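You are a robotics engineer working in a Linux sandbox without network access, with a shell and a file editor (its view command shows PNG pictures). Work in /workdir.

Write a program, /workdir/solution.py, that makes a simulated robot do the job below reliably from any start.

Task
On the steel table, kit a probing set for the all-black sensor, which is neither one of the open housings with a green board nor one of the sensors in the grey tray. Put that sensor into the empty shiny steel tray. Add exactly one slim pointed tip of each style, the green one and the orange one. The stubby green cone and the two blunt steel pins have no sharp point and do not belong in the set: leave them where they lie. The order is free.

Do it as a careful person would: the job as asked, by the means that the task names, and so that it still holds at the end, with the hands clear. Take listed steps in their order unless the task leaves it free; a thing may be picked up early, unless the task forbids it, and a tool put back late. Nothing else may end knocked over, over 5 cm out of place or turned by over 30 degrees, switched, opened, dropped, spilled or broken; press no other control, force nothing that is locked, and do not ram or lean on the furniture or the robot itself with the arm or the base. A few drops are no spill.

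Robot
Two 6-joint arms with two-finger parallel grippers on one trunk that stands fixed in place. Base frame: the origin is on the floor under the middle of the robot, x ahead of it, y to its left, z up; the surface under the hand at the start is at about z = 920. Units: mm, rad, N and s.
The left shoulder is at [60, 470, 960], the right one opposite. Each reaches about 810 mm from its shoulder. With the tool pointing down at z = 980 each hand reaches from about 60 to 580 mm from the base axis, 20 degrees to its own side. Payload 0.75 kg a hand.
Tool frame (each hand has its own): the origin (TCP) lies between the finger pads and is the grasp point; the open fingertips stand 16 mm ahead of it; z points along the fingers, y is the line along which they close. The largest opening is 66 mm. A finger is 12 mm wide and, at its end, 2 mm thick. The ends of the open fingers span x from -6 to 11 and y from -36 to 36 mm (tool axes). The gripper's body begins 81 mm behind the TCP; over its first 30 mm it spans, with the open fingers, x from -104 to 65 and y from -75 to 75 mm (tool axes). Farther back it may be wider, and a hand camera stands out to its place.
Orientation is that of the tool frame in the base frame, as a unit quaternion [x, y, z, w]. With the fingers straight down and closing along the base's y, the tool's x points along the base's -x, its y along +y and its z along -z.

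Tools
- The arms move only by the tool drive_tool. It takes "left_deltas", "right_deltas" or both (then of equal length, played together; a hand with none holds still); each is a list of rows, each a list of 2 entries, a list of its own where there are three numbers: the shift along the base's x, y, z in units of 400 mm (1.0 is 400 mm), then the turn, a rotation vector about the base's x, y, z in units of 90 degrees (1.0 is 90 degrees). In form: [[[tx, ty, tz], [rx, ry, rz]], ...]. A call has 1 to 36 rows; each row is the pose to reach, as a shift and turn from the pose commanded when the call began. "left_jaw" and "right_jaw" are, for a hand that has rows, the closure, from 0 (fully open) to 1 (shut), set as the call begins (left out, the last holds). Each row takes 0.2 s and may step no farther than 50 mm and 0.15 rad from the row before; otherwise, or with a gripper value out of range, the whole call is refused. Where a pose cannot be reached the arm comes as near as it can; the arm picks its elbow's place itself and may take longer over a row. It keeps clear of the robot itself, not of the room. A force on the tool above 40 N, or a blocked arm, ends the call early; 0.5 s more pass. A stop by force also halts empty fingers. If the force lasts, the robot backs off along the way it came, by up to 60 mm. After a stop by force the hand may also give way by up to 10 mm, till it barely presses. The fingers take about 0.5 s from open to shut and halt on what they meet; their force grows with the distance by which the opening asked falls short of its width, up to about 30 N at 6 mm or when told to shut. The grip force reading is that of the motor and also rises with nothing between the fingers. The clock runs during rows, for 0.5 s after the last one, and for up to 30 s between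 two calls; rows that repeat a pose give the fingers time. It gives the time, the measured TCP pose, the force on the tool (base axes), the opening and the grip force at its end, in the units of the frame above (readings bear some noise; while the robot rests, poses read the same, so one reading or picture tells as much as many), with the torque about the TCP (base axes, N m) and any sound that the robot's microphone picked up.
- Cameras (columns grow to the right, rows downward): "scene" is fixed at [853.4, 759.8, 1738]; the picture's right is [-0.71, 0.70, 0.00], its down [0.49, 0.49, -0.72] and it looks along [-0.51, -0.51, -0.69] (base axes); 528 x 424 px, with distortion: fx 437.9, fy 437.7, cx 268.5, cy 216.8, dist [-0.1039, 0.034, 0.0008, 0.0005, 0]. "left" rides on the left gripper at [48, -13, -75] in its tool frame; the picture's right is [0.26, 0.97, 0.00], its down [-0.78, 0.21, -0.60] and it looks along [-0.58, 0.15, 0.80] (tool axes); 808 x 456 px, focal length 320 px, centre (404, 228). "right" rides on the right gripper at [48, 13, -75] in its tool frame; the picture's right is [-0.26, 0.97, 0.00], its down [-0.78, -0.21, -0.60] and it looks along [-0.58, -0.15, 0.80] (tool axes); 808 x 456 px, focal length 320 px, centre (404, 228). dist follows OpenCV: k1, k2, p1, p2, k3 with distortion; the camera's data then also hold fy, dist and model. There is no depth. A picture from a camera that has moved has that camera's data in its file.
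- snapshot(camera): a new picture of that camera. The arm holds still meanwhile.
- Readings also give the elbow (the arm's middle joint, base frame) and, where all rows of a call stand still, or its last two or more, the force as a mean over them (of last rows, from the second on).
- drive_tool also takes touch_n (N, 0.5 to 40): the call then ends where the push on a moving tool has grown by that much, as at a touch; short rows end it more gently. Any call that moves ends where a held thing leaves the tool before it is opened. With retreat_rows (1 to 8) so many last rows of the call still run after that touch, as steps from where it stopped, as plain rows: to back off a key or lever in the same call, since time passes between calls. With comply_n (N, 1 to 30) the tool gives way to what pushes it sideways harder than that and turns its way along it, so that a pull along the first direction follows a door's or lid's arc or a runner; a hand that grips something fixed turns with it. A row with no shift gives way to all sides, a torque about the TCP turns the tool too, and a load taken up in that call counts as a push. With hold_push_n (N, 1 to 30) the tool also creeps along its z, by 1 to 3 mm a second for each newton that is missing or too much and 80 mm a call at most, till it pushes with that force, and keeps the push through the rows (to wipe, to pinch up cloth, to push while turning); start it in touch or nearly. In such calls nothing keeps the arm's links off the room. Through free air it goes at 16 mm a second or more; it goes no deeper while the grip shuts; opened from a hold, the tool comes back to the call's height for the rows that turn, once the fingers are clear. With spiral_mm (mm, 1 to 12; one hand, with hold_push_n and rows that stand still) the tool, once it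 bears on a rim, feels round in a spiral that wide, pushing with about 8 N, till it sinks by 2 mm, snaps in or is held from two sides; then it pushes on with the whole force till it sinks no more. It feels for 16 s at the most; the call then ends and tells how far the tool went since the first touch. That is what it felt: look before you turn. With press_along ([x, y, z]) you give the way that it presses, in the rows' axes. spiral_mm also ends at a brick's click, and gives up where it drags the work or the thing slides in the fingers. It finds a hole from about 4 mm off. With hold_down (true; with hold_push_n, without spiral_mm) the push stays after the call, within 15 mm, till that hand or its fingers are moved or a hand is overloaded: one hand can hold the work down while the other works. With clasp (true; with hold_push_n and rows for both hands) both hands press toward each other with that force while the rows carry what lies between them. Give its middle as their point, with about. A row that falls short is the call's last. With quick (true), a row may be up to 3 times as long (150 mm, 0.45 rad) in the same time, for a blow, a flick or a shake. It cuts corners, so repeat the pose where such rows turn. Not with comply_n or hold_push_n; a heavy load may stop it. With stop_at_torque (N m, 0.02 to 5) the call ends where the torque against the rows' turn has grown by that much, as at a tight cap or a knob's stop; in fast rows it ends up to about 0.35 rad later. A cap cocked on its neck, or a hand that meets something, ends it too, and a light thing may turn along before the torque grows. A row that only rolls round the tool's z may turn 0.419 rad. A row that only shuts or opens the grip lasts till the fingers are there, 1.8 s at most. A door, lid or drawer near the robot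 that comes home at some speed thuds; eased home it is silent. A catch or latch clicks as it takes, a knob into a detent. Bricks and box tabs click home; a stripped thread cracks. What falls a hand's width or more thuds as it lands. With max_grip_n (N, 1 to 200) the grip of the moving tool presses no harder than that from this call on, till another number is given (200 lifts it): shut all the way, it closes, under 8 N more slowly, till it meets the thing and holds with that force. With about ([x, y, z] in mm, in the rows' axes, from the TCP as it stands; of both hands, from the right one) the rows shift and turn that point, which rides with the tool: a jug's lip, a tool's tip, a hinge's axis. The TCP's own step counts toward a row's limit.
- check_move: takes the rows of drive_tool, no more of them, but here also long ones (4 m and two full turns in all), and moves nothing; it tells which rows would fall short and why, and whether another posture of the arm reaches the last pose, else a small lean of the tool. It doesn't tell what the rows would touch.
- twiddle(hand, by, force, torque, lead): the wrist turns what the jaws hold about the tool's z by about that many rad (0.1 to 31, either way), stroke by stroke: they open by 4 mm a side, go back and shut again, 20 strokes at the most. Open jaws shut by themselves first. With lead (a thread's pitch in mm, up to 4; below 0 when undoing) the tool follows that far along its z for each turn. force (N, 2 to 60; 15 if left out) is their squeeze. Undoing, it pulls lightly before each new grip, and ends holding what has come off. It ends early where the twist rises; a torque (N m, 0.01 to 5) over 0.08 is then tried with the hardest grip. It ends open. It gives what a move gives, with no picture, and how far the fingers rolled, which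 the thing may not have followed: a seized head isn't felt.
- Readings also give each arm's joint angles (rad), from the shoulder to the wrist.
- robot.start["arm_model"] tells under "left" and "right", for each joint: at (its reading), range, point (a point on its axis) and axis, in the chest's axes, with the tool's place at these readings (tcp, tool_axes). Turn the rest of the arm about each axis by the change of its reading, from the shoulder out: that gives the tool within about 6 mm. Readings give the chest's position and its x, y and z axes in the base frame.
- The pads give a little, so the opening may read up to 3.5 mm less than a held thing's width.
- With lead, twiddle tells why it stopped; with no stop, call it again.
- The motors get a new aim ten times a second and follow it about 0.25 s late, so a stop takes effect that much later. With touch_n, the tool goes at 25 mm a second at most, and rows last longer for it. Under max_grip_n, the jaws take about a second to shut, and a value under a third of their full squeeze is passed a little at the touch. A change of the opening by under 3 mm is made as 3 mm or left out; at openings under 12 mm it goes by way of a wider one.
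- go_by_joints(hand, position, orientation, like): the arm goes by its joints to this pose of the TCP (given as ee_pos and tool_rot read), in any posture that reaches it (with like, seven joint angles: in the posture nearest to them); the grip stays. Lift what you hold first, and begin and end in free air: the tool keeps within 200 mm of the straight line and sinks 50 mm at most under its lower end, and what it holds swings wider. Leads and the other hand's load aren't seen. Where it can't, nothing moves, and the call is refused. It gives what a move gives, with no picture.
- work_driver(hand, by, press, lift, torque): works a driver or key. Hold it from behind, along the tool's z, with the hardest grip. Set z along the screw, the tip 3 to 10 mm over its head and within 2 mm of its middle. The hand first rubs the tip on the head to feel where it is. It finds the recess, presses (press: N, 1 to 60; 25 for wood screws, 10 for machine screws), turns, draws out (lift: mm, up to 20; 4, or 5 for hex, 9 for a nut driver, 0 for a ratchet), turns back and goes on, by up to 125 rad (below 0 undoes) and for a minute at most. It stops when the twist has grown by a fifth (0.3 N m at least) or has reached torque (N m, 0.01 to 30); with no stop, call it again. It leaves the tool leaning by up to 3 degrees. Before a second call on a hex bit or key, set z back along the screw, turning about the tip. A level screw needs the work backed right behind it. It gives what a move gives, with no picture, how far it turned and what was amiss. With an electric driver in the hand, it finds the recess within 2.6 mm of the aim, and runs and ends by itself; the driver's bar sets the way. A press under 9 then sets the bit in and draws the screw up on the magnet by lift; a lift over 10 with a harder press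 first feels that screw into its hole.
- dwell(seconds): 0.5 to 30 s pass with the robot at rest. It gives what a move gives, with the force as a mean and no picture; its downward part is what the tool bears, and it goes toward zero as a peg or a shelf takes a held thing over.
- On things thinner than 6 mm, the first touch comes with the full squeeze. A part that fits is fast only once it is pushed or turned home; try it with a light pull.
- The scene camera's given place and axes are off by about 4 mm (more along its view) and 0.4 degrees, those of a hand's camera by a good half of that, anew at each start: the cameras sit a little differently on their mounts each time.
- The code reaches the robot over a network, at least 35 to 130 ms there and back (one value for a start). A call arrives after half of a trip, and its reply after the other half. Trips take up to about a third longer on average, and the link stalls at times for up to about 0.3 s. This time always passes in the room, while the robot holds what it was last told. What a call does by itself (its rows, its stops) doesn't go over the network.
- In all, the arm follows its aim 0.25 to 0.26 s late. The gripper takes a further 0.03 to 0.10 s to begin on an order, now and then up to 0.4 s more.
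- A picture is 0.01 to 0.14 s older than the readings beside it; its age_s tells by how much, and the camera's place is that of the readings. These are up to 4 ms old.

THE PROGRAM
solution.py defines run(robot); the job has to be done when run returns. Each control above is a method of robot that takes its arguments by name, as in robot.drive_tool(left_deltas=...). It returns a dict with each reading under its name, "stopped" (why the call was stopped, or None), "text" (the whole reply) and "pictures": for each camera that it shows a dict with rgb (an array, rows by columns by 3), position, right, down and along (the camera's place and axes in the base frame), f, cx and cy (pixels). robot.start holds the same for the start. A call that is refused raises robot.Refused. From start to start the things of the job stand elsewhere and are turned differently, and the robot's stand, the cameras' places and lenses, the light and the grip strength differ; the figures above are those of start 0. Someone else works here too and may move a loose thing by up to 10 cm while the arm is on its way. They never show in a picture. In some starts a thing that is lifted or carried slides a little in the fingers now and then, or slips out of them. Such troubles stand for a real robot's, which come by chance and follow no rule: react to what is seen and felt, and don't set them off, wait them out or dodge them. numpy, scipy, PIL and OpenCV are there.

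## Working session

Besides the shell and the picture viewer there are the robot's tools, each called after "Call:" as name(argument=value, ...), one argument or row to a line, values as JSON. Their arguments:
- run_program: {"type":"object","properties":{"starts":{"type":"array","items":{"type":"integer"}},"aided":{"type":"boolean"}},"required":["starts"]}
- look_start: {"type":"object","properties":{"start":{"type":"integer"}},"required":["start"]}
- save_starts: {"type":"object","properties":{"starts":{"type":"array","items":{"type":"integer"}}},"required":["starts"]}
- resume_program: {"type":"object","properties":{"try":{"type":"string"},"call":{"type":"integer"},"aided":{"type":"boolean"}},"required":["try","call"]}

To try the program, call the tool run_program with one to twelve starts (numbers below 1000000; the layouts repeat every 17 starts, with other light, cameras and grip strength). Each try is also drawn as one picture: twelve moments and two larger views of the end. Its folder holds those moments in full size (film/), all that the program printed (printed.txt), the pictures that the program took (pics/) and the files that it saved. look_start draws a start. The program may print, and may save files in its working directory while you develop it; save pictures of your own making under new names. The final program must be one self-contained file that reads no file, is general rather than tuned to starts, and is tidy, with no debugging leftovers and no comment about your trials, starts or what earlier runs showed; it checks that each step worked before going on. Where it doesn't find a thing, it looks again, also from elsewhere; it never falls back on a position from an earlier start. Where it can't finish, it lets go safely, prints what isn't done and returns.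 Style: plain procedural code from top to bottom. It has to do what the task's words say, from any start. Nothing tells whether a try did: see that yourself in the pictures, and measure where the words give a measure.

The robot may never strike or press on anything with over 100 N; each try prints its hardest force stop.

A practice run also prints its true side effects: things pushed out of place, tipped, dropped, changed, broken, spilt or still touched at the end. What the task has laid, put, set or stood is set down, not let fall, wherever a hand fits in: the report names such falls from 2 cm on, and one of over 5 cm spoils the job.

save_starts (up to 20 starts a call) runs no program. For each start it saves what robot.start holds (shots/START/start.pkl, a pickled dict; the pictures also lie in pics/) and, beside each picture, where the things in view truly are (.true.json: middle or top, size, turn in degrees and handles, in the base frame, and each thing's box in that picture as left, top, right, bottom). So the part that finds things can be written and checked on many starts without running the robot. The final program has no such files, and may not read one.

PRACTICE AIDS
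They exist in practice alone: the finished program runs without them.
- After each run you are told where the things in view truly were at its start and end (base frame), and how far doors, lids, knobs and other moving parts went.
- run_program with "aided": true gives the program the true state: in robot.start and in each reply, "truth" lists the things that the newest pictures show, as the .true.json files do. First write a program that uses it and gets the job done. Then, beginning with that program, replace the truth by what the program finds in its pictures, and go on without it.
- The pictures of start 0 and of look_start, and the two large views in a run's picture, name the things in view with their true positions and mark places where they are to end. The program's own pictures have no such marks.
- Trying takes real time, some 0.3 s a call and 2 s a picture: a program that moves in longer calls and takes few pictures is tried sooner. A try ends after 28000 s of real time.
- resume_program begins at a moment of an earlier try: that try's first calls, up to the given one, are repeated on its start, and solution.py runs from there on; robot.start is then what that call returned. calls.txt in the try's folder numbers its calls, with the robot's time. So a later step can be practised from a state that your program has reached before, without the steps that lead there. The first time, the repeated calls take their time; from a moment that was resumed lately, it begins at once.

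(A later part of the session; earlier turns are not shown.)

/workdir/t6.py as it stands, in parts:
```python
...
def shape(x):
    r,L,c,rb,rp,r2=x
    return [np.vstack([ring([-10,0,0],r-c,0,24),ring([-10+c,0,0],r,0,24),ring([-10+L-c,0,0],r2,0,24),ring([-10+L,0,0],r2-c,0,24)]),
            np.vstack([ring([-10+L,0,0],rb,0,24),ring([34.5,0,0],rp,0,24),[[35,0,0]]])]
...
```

```bash
cd /workdir && head -130 runs/008_start0/printed.txt | cut -c1-170
```

```text
  look 1 t=0 wide tray: [349.8  -1.  920.7] yaw 165 tilt 0.0 score 0.61 share 1.00
  look 2 t=0 wide sensor: [647.4 283.1 920. ] yaw -84 tilt 0.0 score 0.74 share 1.00
  look 3 t=0 wide green tip: [ 400.2 -184.4  928. ] yaw 93 tilt 0.0 score 0.61 share 1.00
  look 4 t=0 wide orange tip: [ 501.6 -184.2  928.1] yaw 97 tilt 0.0 score 0.73 share 1.00
=== kit sensor 1
   move r 10 [ 330. -470. 1110.] miss [-0.9  0.3  0.2] [-0.2 -0.1  0.2] stretch 442.0 gap 65.9
   move l 16 [ 271.  127. 1080.] miss [ 1.  -0.1 -1.1] [ 0.2  0.6 -0. ] stretch 515.0 gap 65.9
  look 5 t=9 left tray: [354.2  -1.2 926.3] yaw 170 tilt 3.6 score 0.74 share 0.69 moved [ 4.4 -0.1  6.3]
      twist [ 1.5 -3.3 -5.8] shift [-0.2  4.3 -7.6]
   move l 9 [ 505.  329. 1080.] miss [-1.7 -0.7 -0.5] [-0.4  0.3  0.2] stretch 578.0 gap 65.9
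  look 6 t=12 left sensor: [667.7 280.4 919.2] yaw -85 tilt 3.1 score 0.70 share 1.00 moved [20.3 -2.7 -0.8]
      twist [ 2.5 -2.1 -5.8] shift [-0.2  4.3 -2.6]
  grasp [663. 284. 991.] lean 33.0 cost 0.1
   move l 8 [ 637.  293. 1033.] miss [ 0.8  0.3 -2.2] [ 0.1  0.3 -0.4] stretch 556.0 gap 43.9
  look 7 t=16 left sensor: [661.9 284.7 917.5] yaw -84 tilt 4.6 score 0.60 share 0.55 moved [-2.5  1.4 -2.5]
      twist [ 3.5 -1.4 -5.8] shift [-0.2  4.3  0.3]
  off [ 3.8  1.  -2.3] 0.04
   move l 4 [659. 288. 991.] miss [-1.3 -1.  -1. ] [ 0.1  0.2 -0.5] stretch 555.0 gap 43.9
  look 8 t=18 left sensor: NONE 0.52/0.32/0.00 0.51/0.52/1.09 0.51/0.52/1.09
  off at grasp [-1.2  1.4 -0.3]
  gripped sensor 17.3
   move l 3 [ 658.  286. 1035.] miss [-0.3  1.1 -0.2] [0.  0.3 0.4] stretch 572.0 gap 17.3
   move l 2 [ 657.  288. 1068.] miss [-0.3 -0.1  3.9] [ 0.1 -0.2  0. ] stretch 579.0 gap 17.3
   move l 12 [ 279.  114. 1068.] miss [ 1.4  1.5 -2.4] [-0.1  0.4 -0. ] stretch 409.0 gap 17.3
  look 9 t=25 left tray: [347.   -2.5 922.5] yaw 165 tilt 2.2 score 0.64 share 0.34 moved [-2.8 -1.4  2.5]
      twist [ 4.1 -1.9 -5.8] shift [-0.2  4.3 -1.6]
  place [ 36. -18.  72.] lean 33.0 cost 2.3
   move l 5 [ 318.   26. 1068.] miss [ 1.   2.7 -1.6] [-0.   0.1  0.2] stretch 487.0 gap 17.3
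  look 10 t=27 left tray: [344.9  -0.7 920.4] yaw 168 tilt 2.5 score 0.79 share 0.31 moved [-3.3  0.3  0.4]
      twist [ 3.4 -2.1 -5.8] shift [-0.2  4.3 -2.5]
   move l 7 [314.  22. 988.] miss [-0.6  0.   6.6] [-0.5 -0.5 -0.3] stretch 449.0 gap 17.3
  set down at [-0.6  0.   2.6] 4 17.3
   move l 3 [ 312.   23. 1040.] miss [-0.5  1.6  1. ] [ 0.1 -0.1 -0.2] stretch 473.0 gap 32.0
   move l 8 [ 268.  126. 1080.] miss [ 0.9 -0.7  1.3] [-0.4 -0.5  0.1] stretch 512.0 gap 32.0
  look 11 t=35 left tray: [348.    2.4 911.1] yaw 165 tilt 4.4 score 0.63 share 0.44 moved [ 2.5  4.8 -8.9]
      twist [ 3.  -0.2 -5.9] shift [-0.2  4.3  8.1]
  look 12 t=35 left sensor: [297.1  25.6 933. ] yaw -143 tilt 1.4 score 0.69 share 0.43 moved [-15.3   1.1  11. ]
      twist [ 3.2 -0.1 -5.9] shift [-0.2  4.3 -2.4]
=== kit green tip 1
   move l 10 [ 330.  470. 1110.] miss [-0.3  0.1  0.6] [ 0.1 -0.3  0. ] stretch 444.0 gap 32.0
   move r 10 [ 265. -127. 1080.] miss [-0.7 -0.8 -1.9] [-0.3 -0.2  0.1] stretch 512.0 gap 65.9
  look 13 t=41 right tray: [351.9 -13.9 909.6] yaw 160 tilt 4.5 score 0.67 share 0.53 moved [  9.6 -15.1 -10.4]
      twist [-0.  -4.5  4.9] shift [-12.5   7.6   3.5]
   move r 5 [ 331. -242. 1080.] miss [-1.4 -1.7 -1.7] [-0.6  0.2 -0.3] stretch 487.0 gap 65.9
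  look 14 t=43 right green tip: [ 397.4 -170.4  929.9] yaw 90 tilt 0.5 score 0.92 share 1.00 moved [-2.8 14.   1.9]
      twist [-0.  -4.5  4.9] shift [-12.5   7.6   1.6]
  grasp [ 397. -167.  936.] lean 1.0 cost 0.3
   move r 8 [ 396. -167. 1014.] miss [ 0.7  2.  -0.2] [-0.1 -0.7  0. ] stretch 529.0 gap 38.2
   move r 1 [ 396. -167.  986.] miss [ 0.6  0.1 -1.3] [-0.  -0.3  0. ] stretch 516.0 gap 38.2
  look 15 t=48 right green tip: [ 396.  -177.7  927. ] yaw 90 tilt 0.7 score 0.94 share 1.00 moved [-1.4 -7.3 -1. ]
      twist [-0.  -4.5  4.9] shift [-12.5   7.6   2.7]
  off [ 7.4  2.2 -0.4] 0.01
   move r 5 [ 396. -175.  934.] miss [1.1 1.1 6. ] [ 0.7 -0.4  0.2] stretch 491.0 gap 38.9
  look 16 t=50 right green tip: [ 396.2 -179.2  928.5] yaw 89 tilt 1.5 score 0.94 share 1.00 moved [ 0.2 -1.5  0.5]
      twist [-0.  -4.5  4.9] shift [-12.5   7.6   2.2]
  off at grasp [2.7 0.9 4. ]
  gripped green tip 13.7
   move r 3 [ 392. -173.  985.] miss [ 3.7 -1.8 -2.4] [-0.1 -0.7 -0.5] stretch 510.0 gap 13.7
   move r 2 [ 396. -174. 1017.] miss [ 0.5 -0.5  0.2] [ 0.1 -0.1 -0.2] stretch 525.0 gap 13.7
   move r 8 [ 273. -115. 1018.] miss [-0.  -0.1 -2.4] [ 0.1 -0.1 -0.1] stretch 492.0 gap 13.7
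  look 17 t=57 right tray: NONE 0.15/0.31/0.00 0.14/0.31/0.00 0.14/0.31/0.00
   move r 1 [ 273. -115. 1033.] miss [ 0.8  1.1 -0.3] [-0.  -0.1 -0. ] stretch 500.0 gap 13.7
  look 18 t=58 right tray: NONE 0.57/0.10/0.00 0.57/0.10/0.00 0.57/0.10/0.00
   move r 7 [ 350. -134. 1048.] miss [ 0.7 -0.9 -1.8] [ 0.   0.2 -0.1] stretch 537.0 gap 13.7
  look 19 t=60 right tray: NONE 0.70/0.07/0.00 0.70/0.07/0.00 0.70/0.07/0.00
   move r 15 [ 220.  -55. 1063.] miss [ 2.8 -0.9  0.3] [-0.5  0.5 -0.2] stretch 539.0 gap 13.7
  look 20 t=65 right tray: NONE 0.62/0.15/0.00 0.61/0.15/0.00 0.60/0.16/0.00
   move r 8 [ 273. -115. 1078.] miss [ 2.9  2.1 -1.4] [ 0.1 -0.6 -0.2] stretch 526.0 gap 13.7
  look 21 t=68 right tray: NONE 0.69/0.17/0.00 0.69/0.17/0.00 0.69/0.17/0.00
   move r 8 [ 392. -173. 1018.] miss [-1.2 -0.9 -3.1] [-0.3  0.3  0. ] stretch 525.0 gap 13.7
   move r 2 [ 392. -173.  970.] miss [ 1.3 -1.5  0. ] [-0.2  0.3 -0.2] stretch 504.0 gap 13.7
   move r 3 [ 392. -173.  936.] miss [ 1.1 -0.5  3.9] [-0.2  0.   0. ] stretch 491.0 gap 13.7
   move r 1 [ 392. -173.  931.] miss [ 1.  -0.8  8.9] [ 0.6 -1.   0.4] stretch 489.0 gap 13.7
  set down at [ 1.  -0.8 -0.1] 9 13.7
   move r 4 [ 400. -174. 1015.] miss [-5.4  5.7 -1.7] [0.8 0.1 0.6] stretch 521.0 gap 31.7
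   move r 8 [ 265. -127. 1080.] miss [-0.7 -0.3 -0.6] [-0.5  0.   0.1] stretch 516.0 gap 31.7
  look 22 t=80 right tray: [342.9   1.8 920.6] yaw 166 tilt 0.7 score 0.61 share 0.36 moved [0.6 0.6 0.6]
      twist [-0.1 -4.8  4.9] shift [-12.5   7.6   1.4]
  look 23 t=80 right sensor: NONE 0.48/0.18/1.09 0.48/0.18/1.09 0.48/0.18/1.09
   move r 2 [ 233. -109. 1080.] miss [-1.7 -0.3 -1.8] [-0.   0.3  0.2] stretch 516.0 gap 31.7
  look 24 t=81 right sensor: [298.   28.7 916.9] yaw -133 tilt 3.6 score 0.58 share 0.69 moved [ 0.3  2.5 -5.1]
      twist [-0.5 -6.   4.9] shift [-12.5   7.6   5.7]
=== kit green tip 2
   move r 5 [ 326. -239. 1080.] miss [-0.9  0.5 -0.8] [-0.5  0.2  0.1] stretch 486.0 gap 31.7
  look 25 t=83 right green tip: NONE 0.94/0.52/0.00 0.94/0.52/0.00 0.94/0.52/0.00
   move r 8 [ 380. -269. 1110.] miss [ 0.8 -0.4  0.9] [-0.1 -0.6 -0.2] stretch 528.0 gap 31.7
  look 26 t=86 right green tip: [ 396.8 -168.3  934.7] yaw 92 tilt 1.1 score 0.92 share 1.00 moved [ 3.1 11.6  6.7]
      twist [-0.5 -6.   4.9] shift [-12.5   7.6  -1. ]
  grasp [ 397. -165.  936.] lean 1.0 cost 0.3
   move r 4 [ 396. -165. 1014.] miss [2.  2.5 0.3] [ 0.1 -0.   0.2] stretch 533.0 gap 37.8
   move r 1 [ 396. -165.  986.] miss [0.9 0.5 0.1] [ 0.  -0.1  0.1] stretch 521.0 gap 37.8
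  look 27 t=90 right green tip: [ 394.5 -177.3  923.3] yaw 91 tilt 1.0 score 0.97 share 1.00 moved [-2.4 -9.  -4.7]
      twist [-0.5 -6.   4.9] shift [-12.5   7.6   3.7]
  off [9.4 3.8 4.8] 0.02
   move r 5 [ 394. -174.  934.] miss [ 1.8 -0.5  7. ] [ 0.7 -0.8 -0. ] stretch 493.0 gap 38.2
  look 28 t=92 right green tip: [ 393.4 -179.   929.7] yaw 90 tilt 1.2 score 0.94 share 1.00 moved [-1.1 -1.7  1.7]
      twist [-0.5 -6.   4.9] shift [-12.5   7.6   2.1]
  off at grasp [1.2 3.  3.8]
  gripped green tip 13.7
   move r 3 [ 393. -175.  985.] miss [ 1.  -2.1 -1.3] [-0.2  0.3 -0.2] stretch 510.0 gap 13.7
   move r 2 [ 394. -177. 1017.] miss [-1.4 -1.1  1. ] [ 0. -0. -0.] stretch 526.0 gap 13.7
   move r 8 [ 274. -114. 1018.] miss [ 0.3  0.2 -1.4] [-0.4 -0.  -0.3] stretch 494.0 gap 13.7
  look 29 t=99 right tray: NONE 0.49/0.07/0.00 0.49/0.07/0.00 0.28/0.13/0.00
   move r 1 [ 274. -114. 1033.] miss [-0.6 -0.3  2.1] [0.2 0.1 0.2] stretch 502.0 gap 13.7
  look 30 t=100 right tray: NONE 0.61/0.09/0.00 0.61/0.09/0.00 0.61/0.09/0.00
   move r 7 [ 352. -133. 1048.] miss [ 1.6 -1.7  0.8] [ 0.  -0.3 -0.1] stretch 537.0 gap 13.7
  look 31 t=102 right tray: NONE 0.63/0.08/0.00 0.63/0.08/0.00 0.63/0.08/0.00
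   move r 15 [ 221.  -55. 1063.] miss [-0.2 -1.3 -0.1] [-0.1  0.6  0.3] stretch 542.0 gap 13.7
  look 32 t=107 right tray: NONE 0.59/0.15/0.00 0.59/0.16/0.00 0.59/0.16/0.00
   move r 7 [ 274. -114. 1078.] miss [ 0.5 -3.  -2. ] [-0.4 -0.1  0.1] stretch 528.0 gap 13.7
  look 33 t=109 right tray: NONE 0.71/0.14/0.00 0.71/0.14/0.00 0.71/0.14/0.00
   move r 8 [ 393. -175. 1017.] miss [-0.5  0.6  0.5] [ 0.1 -0.4 -0.2] stretch 525.0 gap 13.7
   move r 2 [ 393. -175.  970.] miss [ 0.5 -2.  -2. ] [ 0.1  0.1 -0.2] stretch 504.0 gap 13.7
   move r 3 [ 393. -175.  936.] miss [ 1.3 -0.1  4.5] [ 0.2 -0.2  0.2] stretch 491.0 gap 13.7
  set down at [ 1.3 -0.1  0.5] 4 13.7
   move r 4 [ 398. -175. 1015.] miss [-1.7  1.9  0.7] [ 0.3 -0.3  0.1] stretch 524.0 gap 31.7
   move r 8 [ 266. -127. 1080.] miss [0.7 0.3 1.6] [ 0.  -0.  -0.1] stretch 518.0 gap 31.7
  look 34 t=120 right tray: [346.7   0.4 921.9] yaw 166 tilt 0.9 score 0.62 share 0.37 moved [ 3.1 -1.2  1.9]
      twist [-0.3 -5.7  4.9] shift [-12.5   7.6   0.2]
  look 35 t=120 right sensor: NONE 0.47/0.22/0.83 0.46/0.22/0.83 0.41/0.20/0.83
   move r 1 [ 238. -108. 1080.] miss [-0.9 -0.5  2.6] [ 0.2 -0.1  0. ] stretch 520.0 gap 31.7
  look 36 t=122 right sensor: [300.1  29.9 916.8] yaw -134 tilt 3.1 score 0.56 share 0.61 moved [-3.5  2.9 -5.2]
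      twist [-0.5 -6.6  4.9] shift [-12.5   7.6   5. ]
=== kit green tip 3
   move r 5 [ 327. -238. 1080.] miss [ 1.1 -0.4  0.1] [-0.3 -0.4  0.3] stretch 489.0 gap 31.7
  look 37 t=124 right green tip: NONE 0.92/0.49/0.00 0.92/0.49/0.00 0.91/0.49/0.00
   move r 8 [ 381. -268. 1110.] miss [ 0.5 -0.3 -0.2] [ 0.1 -0.3 -0.2] stretch 531.0 gap 31.7
  look 38 t=126 right green tip: [ 398.8 -169.6  934.7] yaw 93 tilt 1.1 score 0.91 share 1.00 moved [3.6 9.4 6.7]
      twist [-0.5 -6.6  4.9] shift [-12.5   7.6  -1.7]
  grasp [ 398. -167.  936.] lean 1.0 cost 0.3
```

```bash
cd /workdir && cat > m.py <<'EOF'
import sys,cv2,numpy as np,glob
run=sys.argv[1];ns=[int(a) for a in sys.argv[2:]]
ims=[]
for n in ns:
    im=cv2.imread(f'runs/{run}/look{n:02d}.jpg');o=np.zeros((456,808,3),np.uint8);o[:im.shape[0],:im.shape[1]]=im
    ims.append(o)
c=2 if len(ims)<=4 else 3
while len(ims)%c: ims.append(ims[0]*0)
g=np.vstack([np.hstack(ims[i:i+c]) for i in range(0,len(ims),c)])
if c==3: g=cv2.resize(g,None,fx=.8,fy=.8,interpolation=cv2.INTER_AREA)
cv2.imwrite('z.png',g)
EOF
python m.py 008_start0 5 6 7 8 9 10 11 12 13 14 15 16
```

```text
(no output)
```

View /workdir/z.png

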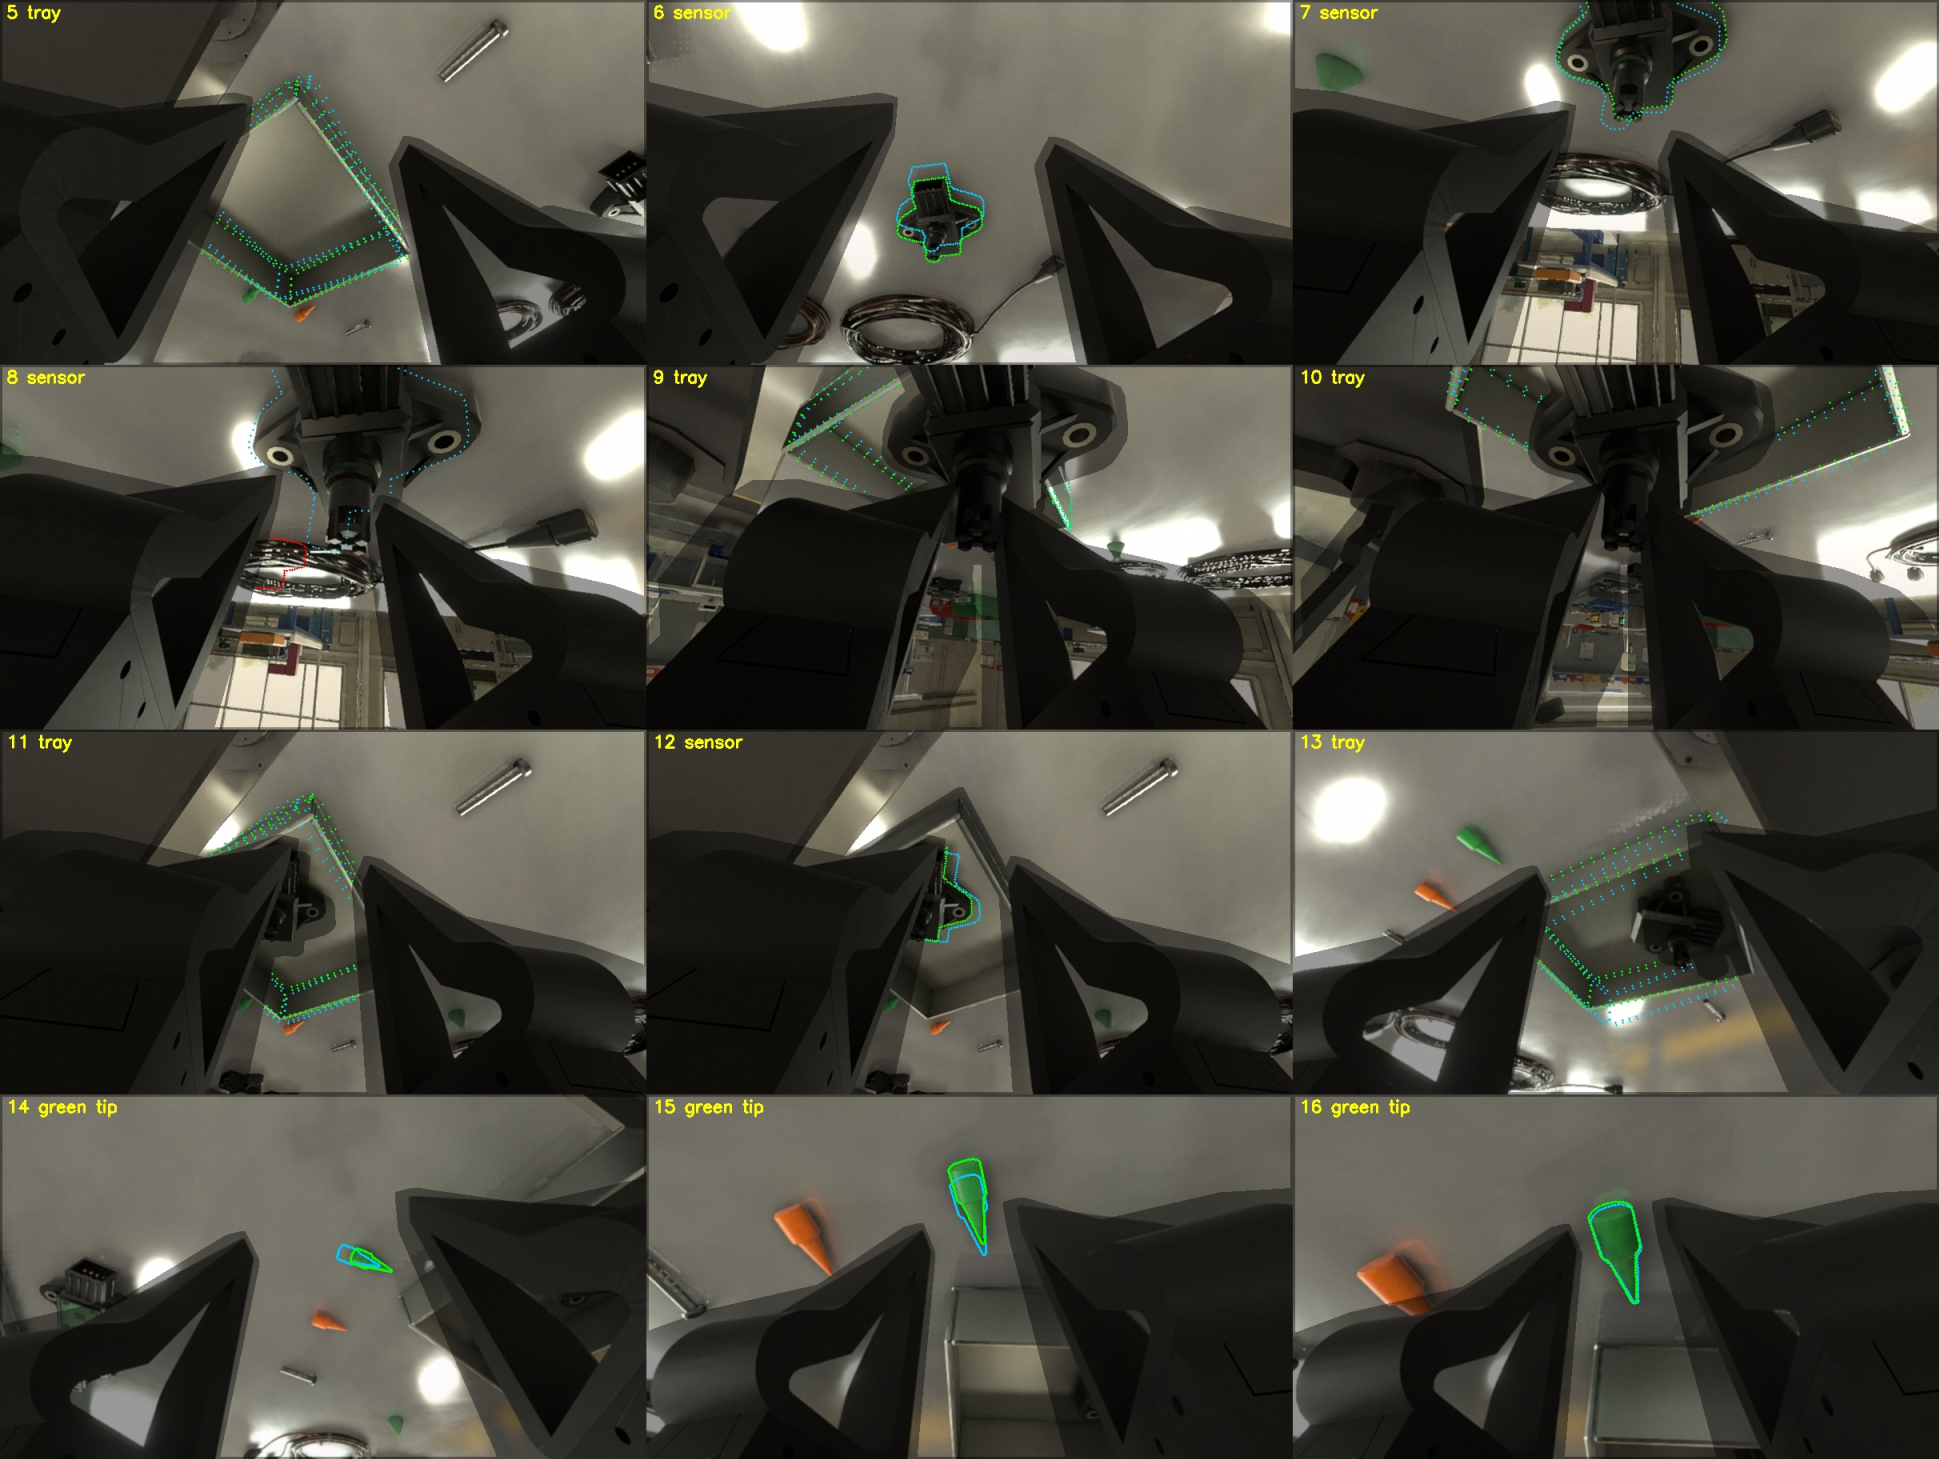

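```bash
cd /workdir && grep -n "orange\|===" runs/008_start0/printed.txt | head -30; grep -n "NONE\|===\|grasp\|place\|set down\|gripped" runs/008_start5/printed.txt | cut -c1-150; python m.py 008_start0 7 8 17 21 25 83 88 95 23
```

```text
4:  look 4 t=0 wide orange tip: [ 501.6 -184.2  928.1] yaw 97 tilt 0.0 score 0.73 share 1.00
5:=== kit sensor 1
39:=== kit green tip 1
83:=== kit green tip 2
124:=== kit green tip 3
165:=== kit orange tip 1
167:  look 49 t=164 right orange tip: NONE 0.86/0.33/0.00 0.86/0.33/0.00 0.49/0.67/0.00
169:  look 50 t=167 right orange tip: NONE 0.57/0.40/0.00 0.42/0.44/0.00 0.41/0.44/0.00
171:  look 51 t=171 right orange tip: NONE 0.85/0.54/0.00 0.85/0.54/0.00 0.85/0.54/0.00
172:=== kit orange tip 2
174:  look 52 t=173 wide orange tip: [ 501.5 -184.3  928.1] yaw 95 tilt 0.0 score 0.60 share 1.00
176:  look 53 t=176 right orange tip: NONE 0.91/0.36/0.00 0.90/0.36/0.00 0.56/0.85/0.00
178:  look 54 t=178 right orange tip: NONE 
180:  look 55 t=182 right orange tip: NONE 0.91/0.53/0.00 0.91/0.53/0.00 0.91/0.53/0.00
181:=== kit orange tip 3
183:  look 56 t=185 wide orange tip: [ 501.4 -184.3  928.1] yaw 96 tilt 0.0 score 0.47 share 1.00
185:  look 57 t=187 right orange tip: NONE 0.91/0.43/0.00 0.91/0.43/0.00 0.89/0.43/0.00
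187:  look 58 t=190 right orange tip: NONE 
189:  look 59 t=194 right orange tip: NONE 0.91/0.49/0.00 0.91/0.49/0.00 0.91/0.49/0.00
190:=== kit green tip 4
232:=== kit green tip 5
271:=== kit orange tip 4
273:  look 83 t=280 wide orange tip: NONE 0.30/1.00/0.00 0.30/1.00/0.00 0.12/1.00/0.00
284:  look 88 t=291 wide orange tip: NONE 0.45/1.00/0.00 0.45/1.00/0.00 0.45/1.00/0.00
288:=== kit orange tip 5
289:  look 90 t=296 wide orange tip: NONE 0.28/1.00/0.00 0.28/1.00/0.00 0.14/1.00/0.00
300:  look 95 t=307 wide orange tip: NONE 0.44/0.88/0.00 0.44/0.88/0.00 0.44/0.88/0.00
305:Not in the tray: green tip, orange tip
5:=== kit sensor 1
13:  grasp [679. 272. 991.] lean 38.0 cost 0.1
21:  off at grasp [-0.3  2.1 -0.6]
22:  gripped sensor 17.5
28:  place [36.  9. 73.] lean 37.0 cost 1.5
33:  set down at [ 1.  -1.4  5.3] 4 17.5
40:=== kit green tip 1
48:  grasp [463. -82. 936.] lean 6.0 cost 0.5
57:  off at grasp [-2.4 -1.2  4.4]
58:  gripped green tip 13.6
62:  look 17 t=59 right tray: NONE 0.68/0.12/0.00 0.68/0.12/0.00 0.65/0.12/0.00
64:  look 18 t=60 right tray: NONE 0.68/0.14/0.00 0.68/0.14/0.00 0.68/0.14/0.00
68:  place [-63.  45.  23.] lean 15.0 cost 12.7
70:  look 20 t=67 right tray: NONE 0.79/0.24/0.00 0.79/0.24/0.00 0.79/0.24/0.00
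72:  set down at [1.  1.3 1.2] 4 13.6
77:  look 22 t=74 right sensor: NONE 0.66/0.32/1.20 0.66/0.32/1.20 0.66/0.32/1.20
81:  look 24 t=76 right green tip: NONE 0.73/0.50/0.00 0.73/0.50/0.00 0.72/0.50/0.00
85:=== kit orange tip 1
89:  grasp [571. -80. 936.] lean 29.0 cost 8.0
95:  grasp [565. -89. 936.] lean 33.0 cost 7.4
103:  off at grasp [-3.2  3.5  8.3]
104:  grasp [566. -84. 936.] lean 33.0 cost 7.4
106:  look 30 t=97 right orange tip: NONE 
111:  grasp [563. -88. 936.] lean 33.0 cost 7.2
120:  off at grasp [-6.3  7.8 10.5]
121:  grasp [566. -84. 936.] lean 33.0 cost 7.2
123:  look 34 t=120 right orange tip: NONE 
128:  grasp [563. -88. 936.] lean 33.0 cost 7.3
137:  off at grasp [-3.2  8.9  8.8]
142:  look 39 t=139 right sensor: NONE 0.68/0.27/0.94 0.68/0.27/0.94 0.68/0.27/0.94
148:=== kit orange tip 2
152:  grasp [564. -85. 936.] lean 38.0 cost 8.6
161:  off at grasp [-2.3  5.8  8.2]
162:  grasp [566. -88. 936.] lean 38.0 cost 8.6
170:  off at grasp [-4.1  3.2  9.7]
171:  grasp [568. -84. 936.] lean 38.0 cost 8.6
173:  look 47 t=163 right orange tip: NONE 
178:  grasp [565. -85. 936.] lean 38.0 cost 8.7
187:  off at grasp [-6.   8.  10.4]
188:  grasp [567. -85. 936.] lean 38.0 cost 8.7
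190:  look 51 t=186 right orange tip: NONE 
195:  grasp [565. -85. 936.] lean 38.0 cost 8.7
204:  off at grasp [-7.7  8.  11.9]
209:  look 56 t=206 right sensor: NONE 0.72/0.25/0.93 0.72/0.25/0.93 0.72/0.25/0.93
215:=== kit orange tip 3
219:  grasp [564. -83. 936.] lean 38.0 cost 8.6
228:  off at grasp [-2.3  3.8  7.9]
229:  grasp [567. -84. 936.] lean 38.0 cost 8.6
231:  look 62 t=226 right orange tip: NONE 
236:  grasp [563. -83. 936.] lean 38.0 cost 8.6
245:  off at grasp [-4.8  5.4 10. ]
246:  grasp [567. -84. 936.] lean 38.0 cost 8.6
248:  look 66 t=249 right orange tip: NONE 
253:  grasp [562. -83. 936.] lean 38.0 cost 8.7
262:  off at grasp [-6.1  8.3 11.1]
263:  grasp [567. -84. 936.] lean 38.0 cost 8.7
265:  look 70 t=273 right orange tip: NONE 
273:  look 73 t=283 right sensor: NONE 0.74/0.24/0.90 0.74/0.24/0.90 0.74/0.24/0.90
279:=== kit orange tip 4
283:  grasp [564. -81. 936.] lean 33.0 cost 8.1
292:  off at grasp [3.2 4.5 4.4]
293:  gripped orange tip 13.7
299:  place [-63. -27.  25.] lean 43.0 cost 15.6
305:  set down at [ 2.6  0.4 -2.6] 9 13.6
310:  look 82 t=316 right sensor: NONE 0.71/0.31/0.91 0.69/0.32/0.91 0.69/0.32/0.91
316:  look 85 t=318 right orange tip: NONE 
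```

View /workdir/z.png

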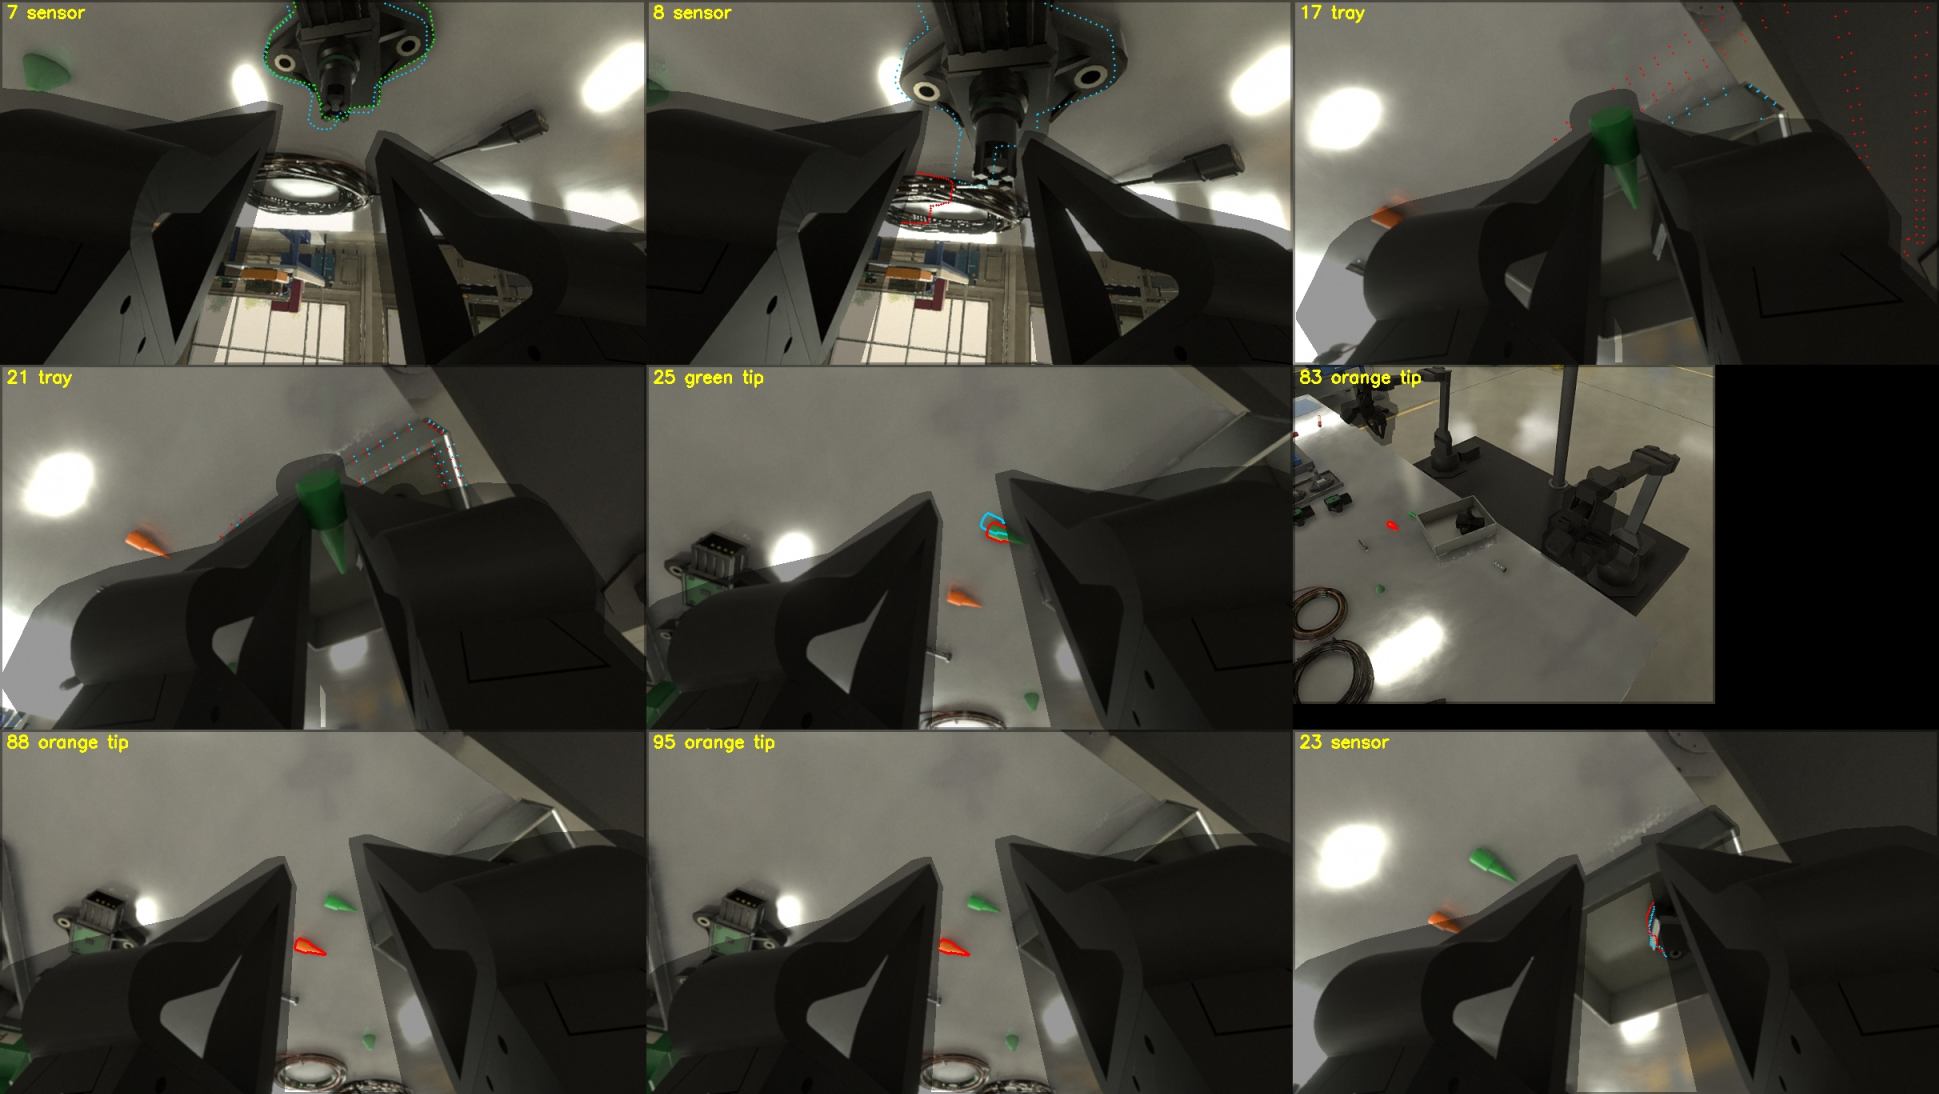

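```bash
cd /workdir && sed -n '48,58p;85,137p' runs/008_start5/printed.txt | cut -c1-170; python m.py 008_start5 15 16 27 28 29 30 7 8 20
```

```text
  grasp [463. -82. 936.] lean 6.0 cost 0.5
   move r 8 [ 462.  -87. 1015.] miss [ 1.9  0.8 -0.2] [ 0.4 -1.  -0.1] stretch 580.0 gap 38.0
   move r 1 [462. -87. 986.] miss [ 0.1 -1.2 -7.4] [-0.4  0.7 -0.2] stretch 576.0 gap 38.0
  look 15 t=50 right green tip: [462.1 -85.7 932.8] yaw 90 tilt 0.4 score 0.95 share 1.00 moved [-1.3 -1.1  4.8]
      twist [-3.  1. -3.] shift [ 5.6 -9.1  0.8]
  off [ -1.6   0.7 -12.1] 0.02
   move r 4 [462. -84. 935.] miss [-0.5 -1.7  5.1] [ 0.1  0.  -0.1] stretch 562.0 gap 38.8
  look 16 t=52 right green tip: [462.9 -84.7 927.5] yaw 89 tilt 0.3 score 0.94 share 1.00 moved [ 0.8  1.1 -0.5]
      twist [-3.  1. -3.] shift [ 5.6 -9.1  1.2]
  off at grasp [-2.4 -1.2  4.4]
  gripped green tip 13.6
=== kit orange tip 1
   move r 5 [ 491. -137. 1080.] miss [ 0.2 -0.8 -0.5] [-0.2  0.2  0.1] stretch 582.0 gap 31.6
  look 26 t=79 right orange tip: [572.4 -79.3 945.6] yaw 88 tilt 1.8 score 0.87 share 0.69 moved [10.2  2.8 17.6]
      twist [-2.1  1.6 -3. ] shift [ 5.6 -9.1 17.3]
  grasp [571. -80. 936.] lean 29.0 cost 8.0
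   move r 9 [ 563. -103. 1001.] miss [-0.8 -1.4 -4.1] [-0.1  0.3 -0. ] stretch 576.0 gap 37.6
   move r 1 [ 563. -103.  980.] miss [ 0.7 -1.3 -3.4] [-0.3  0.4 -0.4] stretch 569.0 gap 37.6
  look 27 t=85 right orange tip: [565.3 -87.3 947.1] yaw 89 tilt 1.2 score 0.95 share 1.00 moved [-7.  -8.  19.1]
      twist [-2.1  1.6 -3. ] shift [ 5.6 -9.1 -1.8]
  off [ -4.1   4.3 -24. ] 0.03
  grasp [565. -89. 936.] lean 33.0 cost 7.4
   move r 2 [ 560. -116.  978.] miss [-0.5 -0.5 -0.7] [-0.4 -0.2  0.4] stretch 568.0 gap 37.6
  look 28 t=86 right orange tip: [566.6 -88.4 929.5] yaw 89 tilt 0.8 score 0.93 share 1.00 moved [ 1.3 -1.1  1.5]
      twist [-2.1  1.6 -3. ] shift [ 5.6 -9.1 -3.3]
  off [-1.2 -1.8 -2. ] 0.02
   move r 5 [566. -90. 935.] miss [ 2.3 -1.5  5.4] [ 0.5 -0.2 -0.1] stretch 572.0 gap 37.8
  look 29 t=88 right orange tip: [565.6 -85.9 926.7] yaw -95 tilt 0.4 score 0.74 share 1.00 moved [-1.   2.5 -1.3]
      twist [-2.1  1.6 -3. ] shift [ 5.6 -9.1 -2. ]
  off at grasp [-3.2  3.5  8.3]
  grasp [566. -84. 936.] lean 33.0 cost 7.4
   move r 33 [573. -58. 978.] miss [-104.9  -82.5  -42.6] [12.5 -1.1 -3.8] stretch 764.0 gap 37.7
  look 30 t=97 right orange tip: NONE 
   move r 4 [ 468. -140. 1000.] miss [-2.5  4.  -3.4] [0.5 1.6 1.1] stretch 581.0 gap 37.6
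   move r 24 [ 494. -140. 1080.] miss [-2.  -0.1 -1.5] [-0.1  0.5 -0.2] stretch 578.0 gap 37.6
  look 31 t=105 right orange tip: [563.3 -86.2 925.1] yaw 90 tilt 0.4 score 0.86 share 0.78 moved [-2.3 -0.3 -2.9]
      twist [-2.1  1.6 -3. ] shift [ 5.6 -9.1  0.9]
  grasp [563. -88. 936.] lean 33.0 cost 7.2
   move r 10 [ 558. -115.  999.] miss [  1.4  -0.  -25.8] [-1.   1.6 -0.1] stretch 573.0 gap 37.6
   move r 1 [ 558. -115.  978.] miss [ 1.1 -0.3  4.5] [ 0.4 -0.7 -0.2] stretch 566.0 gap 37.6
  look 32 t=109 right orange tip: [567.  -88.4 931.7] yaw 89 tilt 0.8 score 0.93 share 1.00 moved [ 3.6 -2.1  3.7]
      twist [-2.1  1.6 -3. ] shift [ 5.6 -9.1 -2.8]
  off [ 2.  -2.1 -0.1] 0.02
   move r 5 [566. -90. 935.] miss [ 5.6 -6.   6.3] [-0.3 -1.1  0.1] stretch 571.0 gap 38.2
  look 33 t=111 right orange tip: [565.7 -86.  927. ] yaw -93 tilt 0.3 score 0.76 share 0.85 moved [-1.3  2.4 -1. ]
      twist [-2.1  1.6 -3. ] shift [ 5.6 -9.1 -1.8]
  off at grasp [-6.3  7.8 10.5]
  grasp [566. -84. 936.] lean 33.0 cost 7.2
   move r 33 [572. -57. 978.] miss [-109.4  -81.7  -43.4] [12.4 -1.7 -3. ] stretch 763.0 gap 37.4
  look 34 t=120 right orange tip: NONE 
   move r 4 [ 463. -139.  999.] miss [-0.2 -0.5 -0.5] [ 0.3  1.  -0.2] stretch 579.0 gap 37.6
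   move r 24 [ 494. -140. 1080.] miss [-1.5 -0.7 -0.8] [-0.2  0.2 -0.1] stretch 578.0 gap 37.6
  look 35 t=128 right orange tip: [564.  -86.  924.4] yaw 90 tilt 0.5 score 0.87 share 0.75 moved [-1.7  0.1 -3.6]
      twist [-2.1  1.6 -3. ] shift [ 5.6 -9.1  1.8]
  grasp [563. -88. 936.] lean 33.0 cost 7.3
   move r 10 [ 559. -115. 1000.] miss [ 1.4 -0.6 -7. ] [-0.3  0.2 -0.2] stretch 573.0 gap 37.6
   move r 1 [ 559. -115.  978.] miss [0.2 0.3 3.6] [ 0.3 -0.  -0.1] stretch 566.0 gap 37.6
  look 36 t=132 right orange tip: [566.7 -88.1 932.8] yaw 89 tilt 0.9 score 0.94 share 1.00 moved [ 2.7 -2.2  4.8]
      twist [-2.1  1.6 -3. ] shift [ 5.6 -9.1 -3. ]
  off [ 1.4 -2.7 -2.1] 0.03
   move r 5 [566. -90. 935.] miss [ 6.5 -7.2  6.5] [-0.4 -1.4 -0.4] stretch 570.0 gap 37.9
  look 37 t=134 right orange tip: [566.  -86.6 926.8] yaw 88 tilt 0.6 score 0.86 share 0.78 moved [-0.8  1.5 -1.2]
      twist [-2.1  1.6 -3. ] shift [ 5.6 -9.1 -1.8]
  off at grasp [-3.2  8.9  8.8]
```

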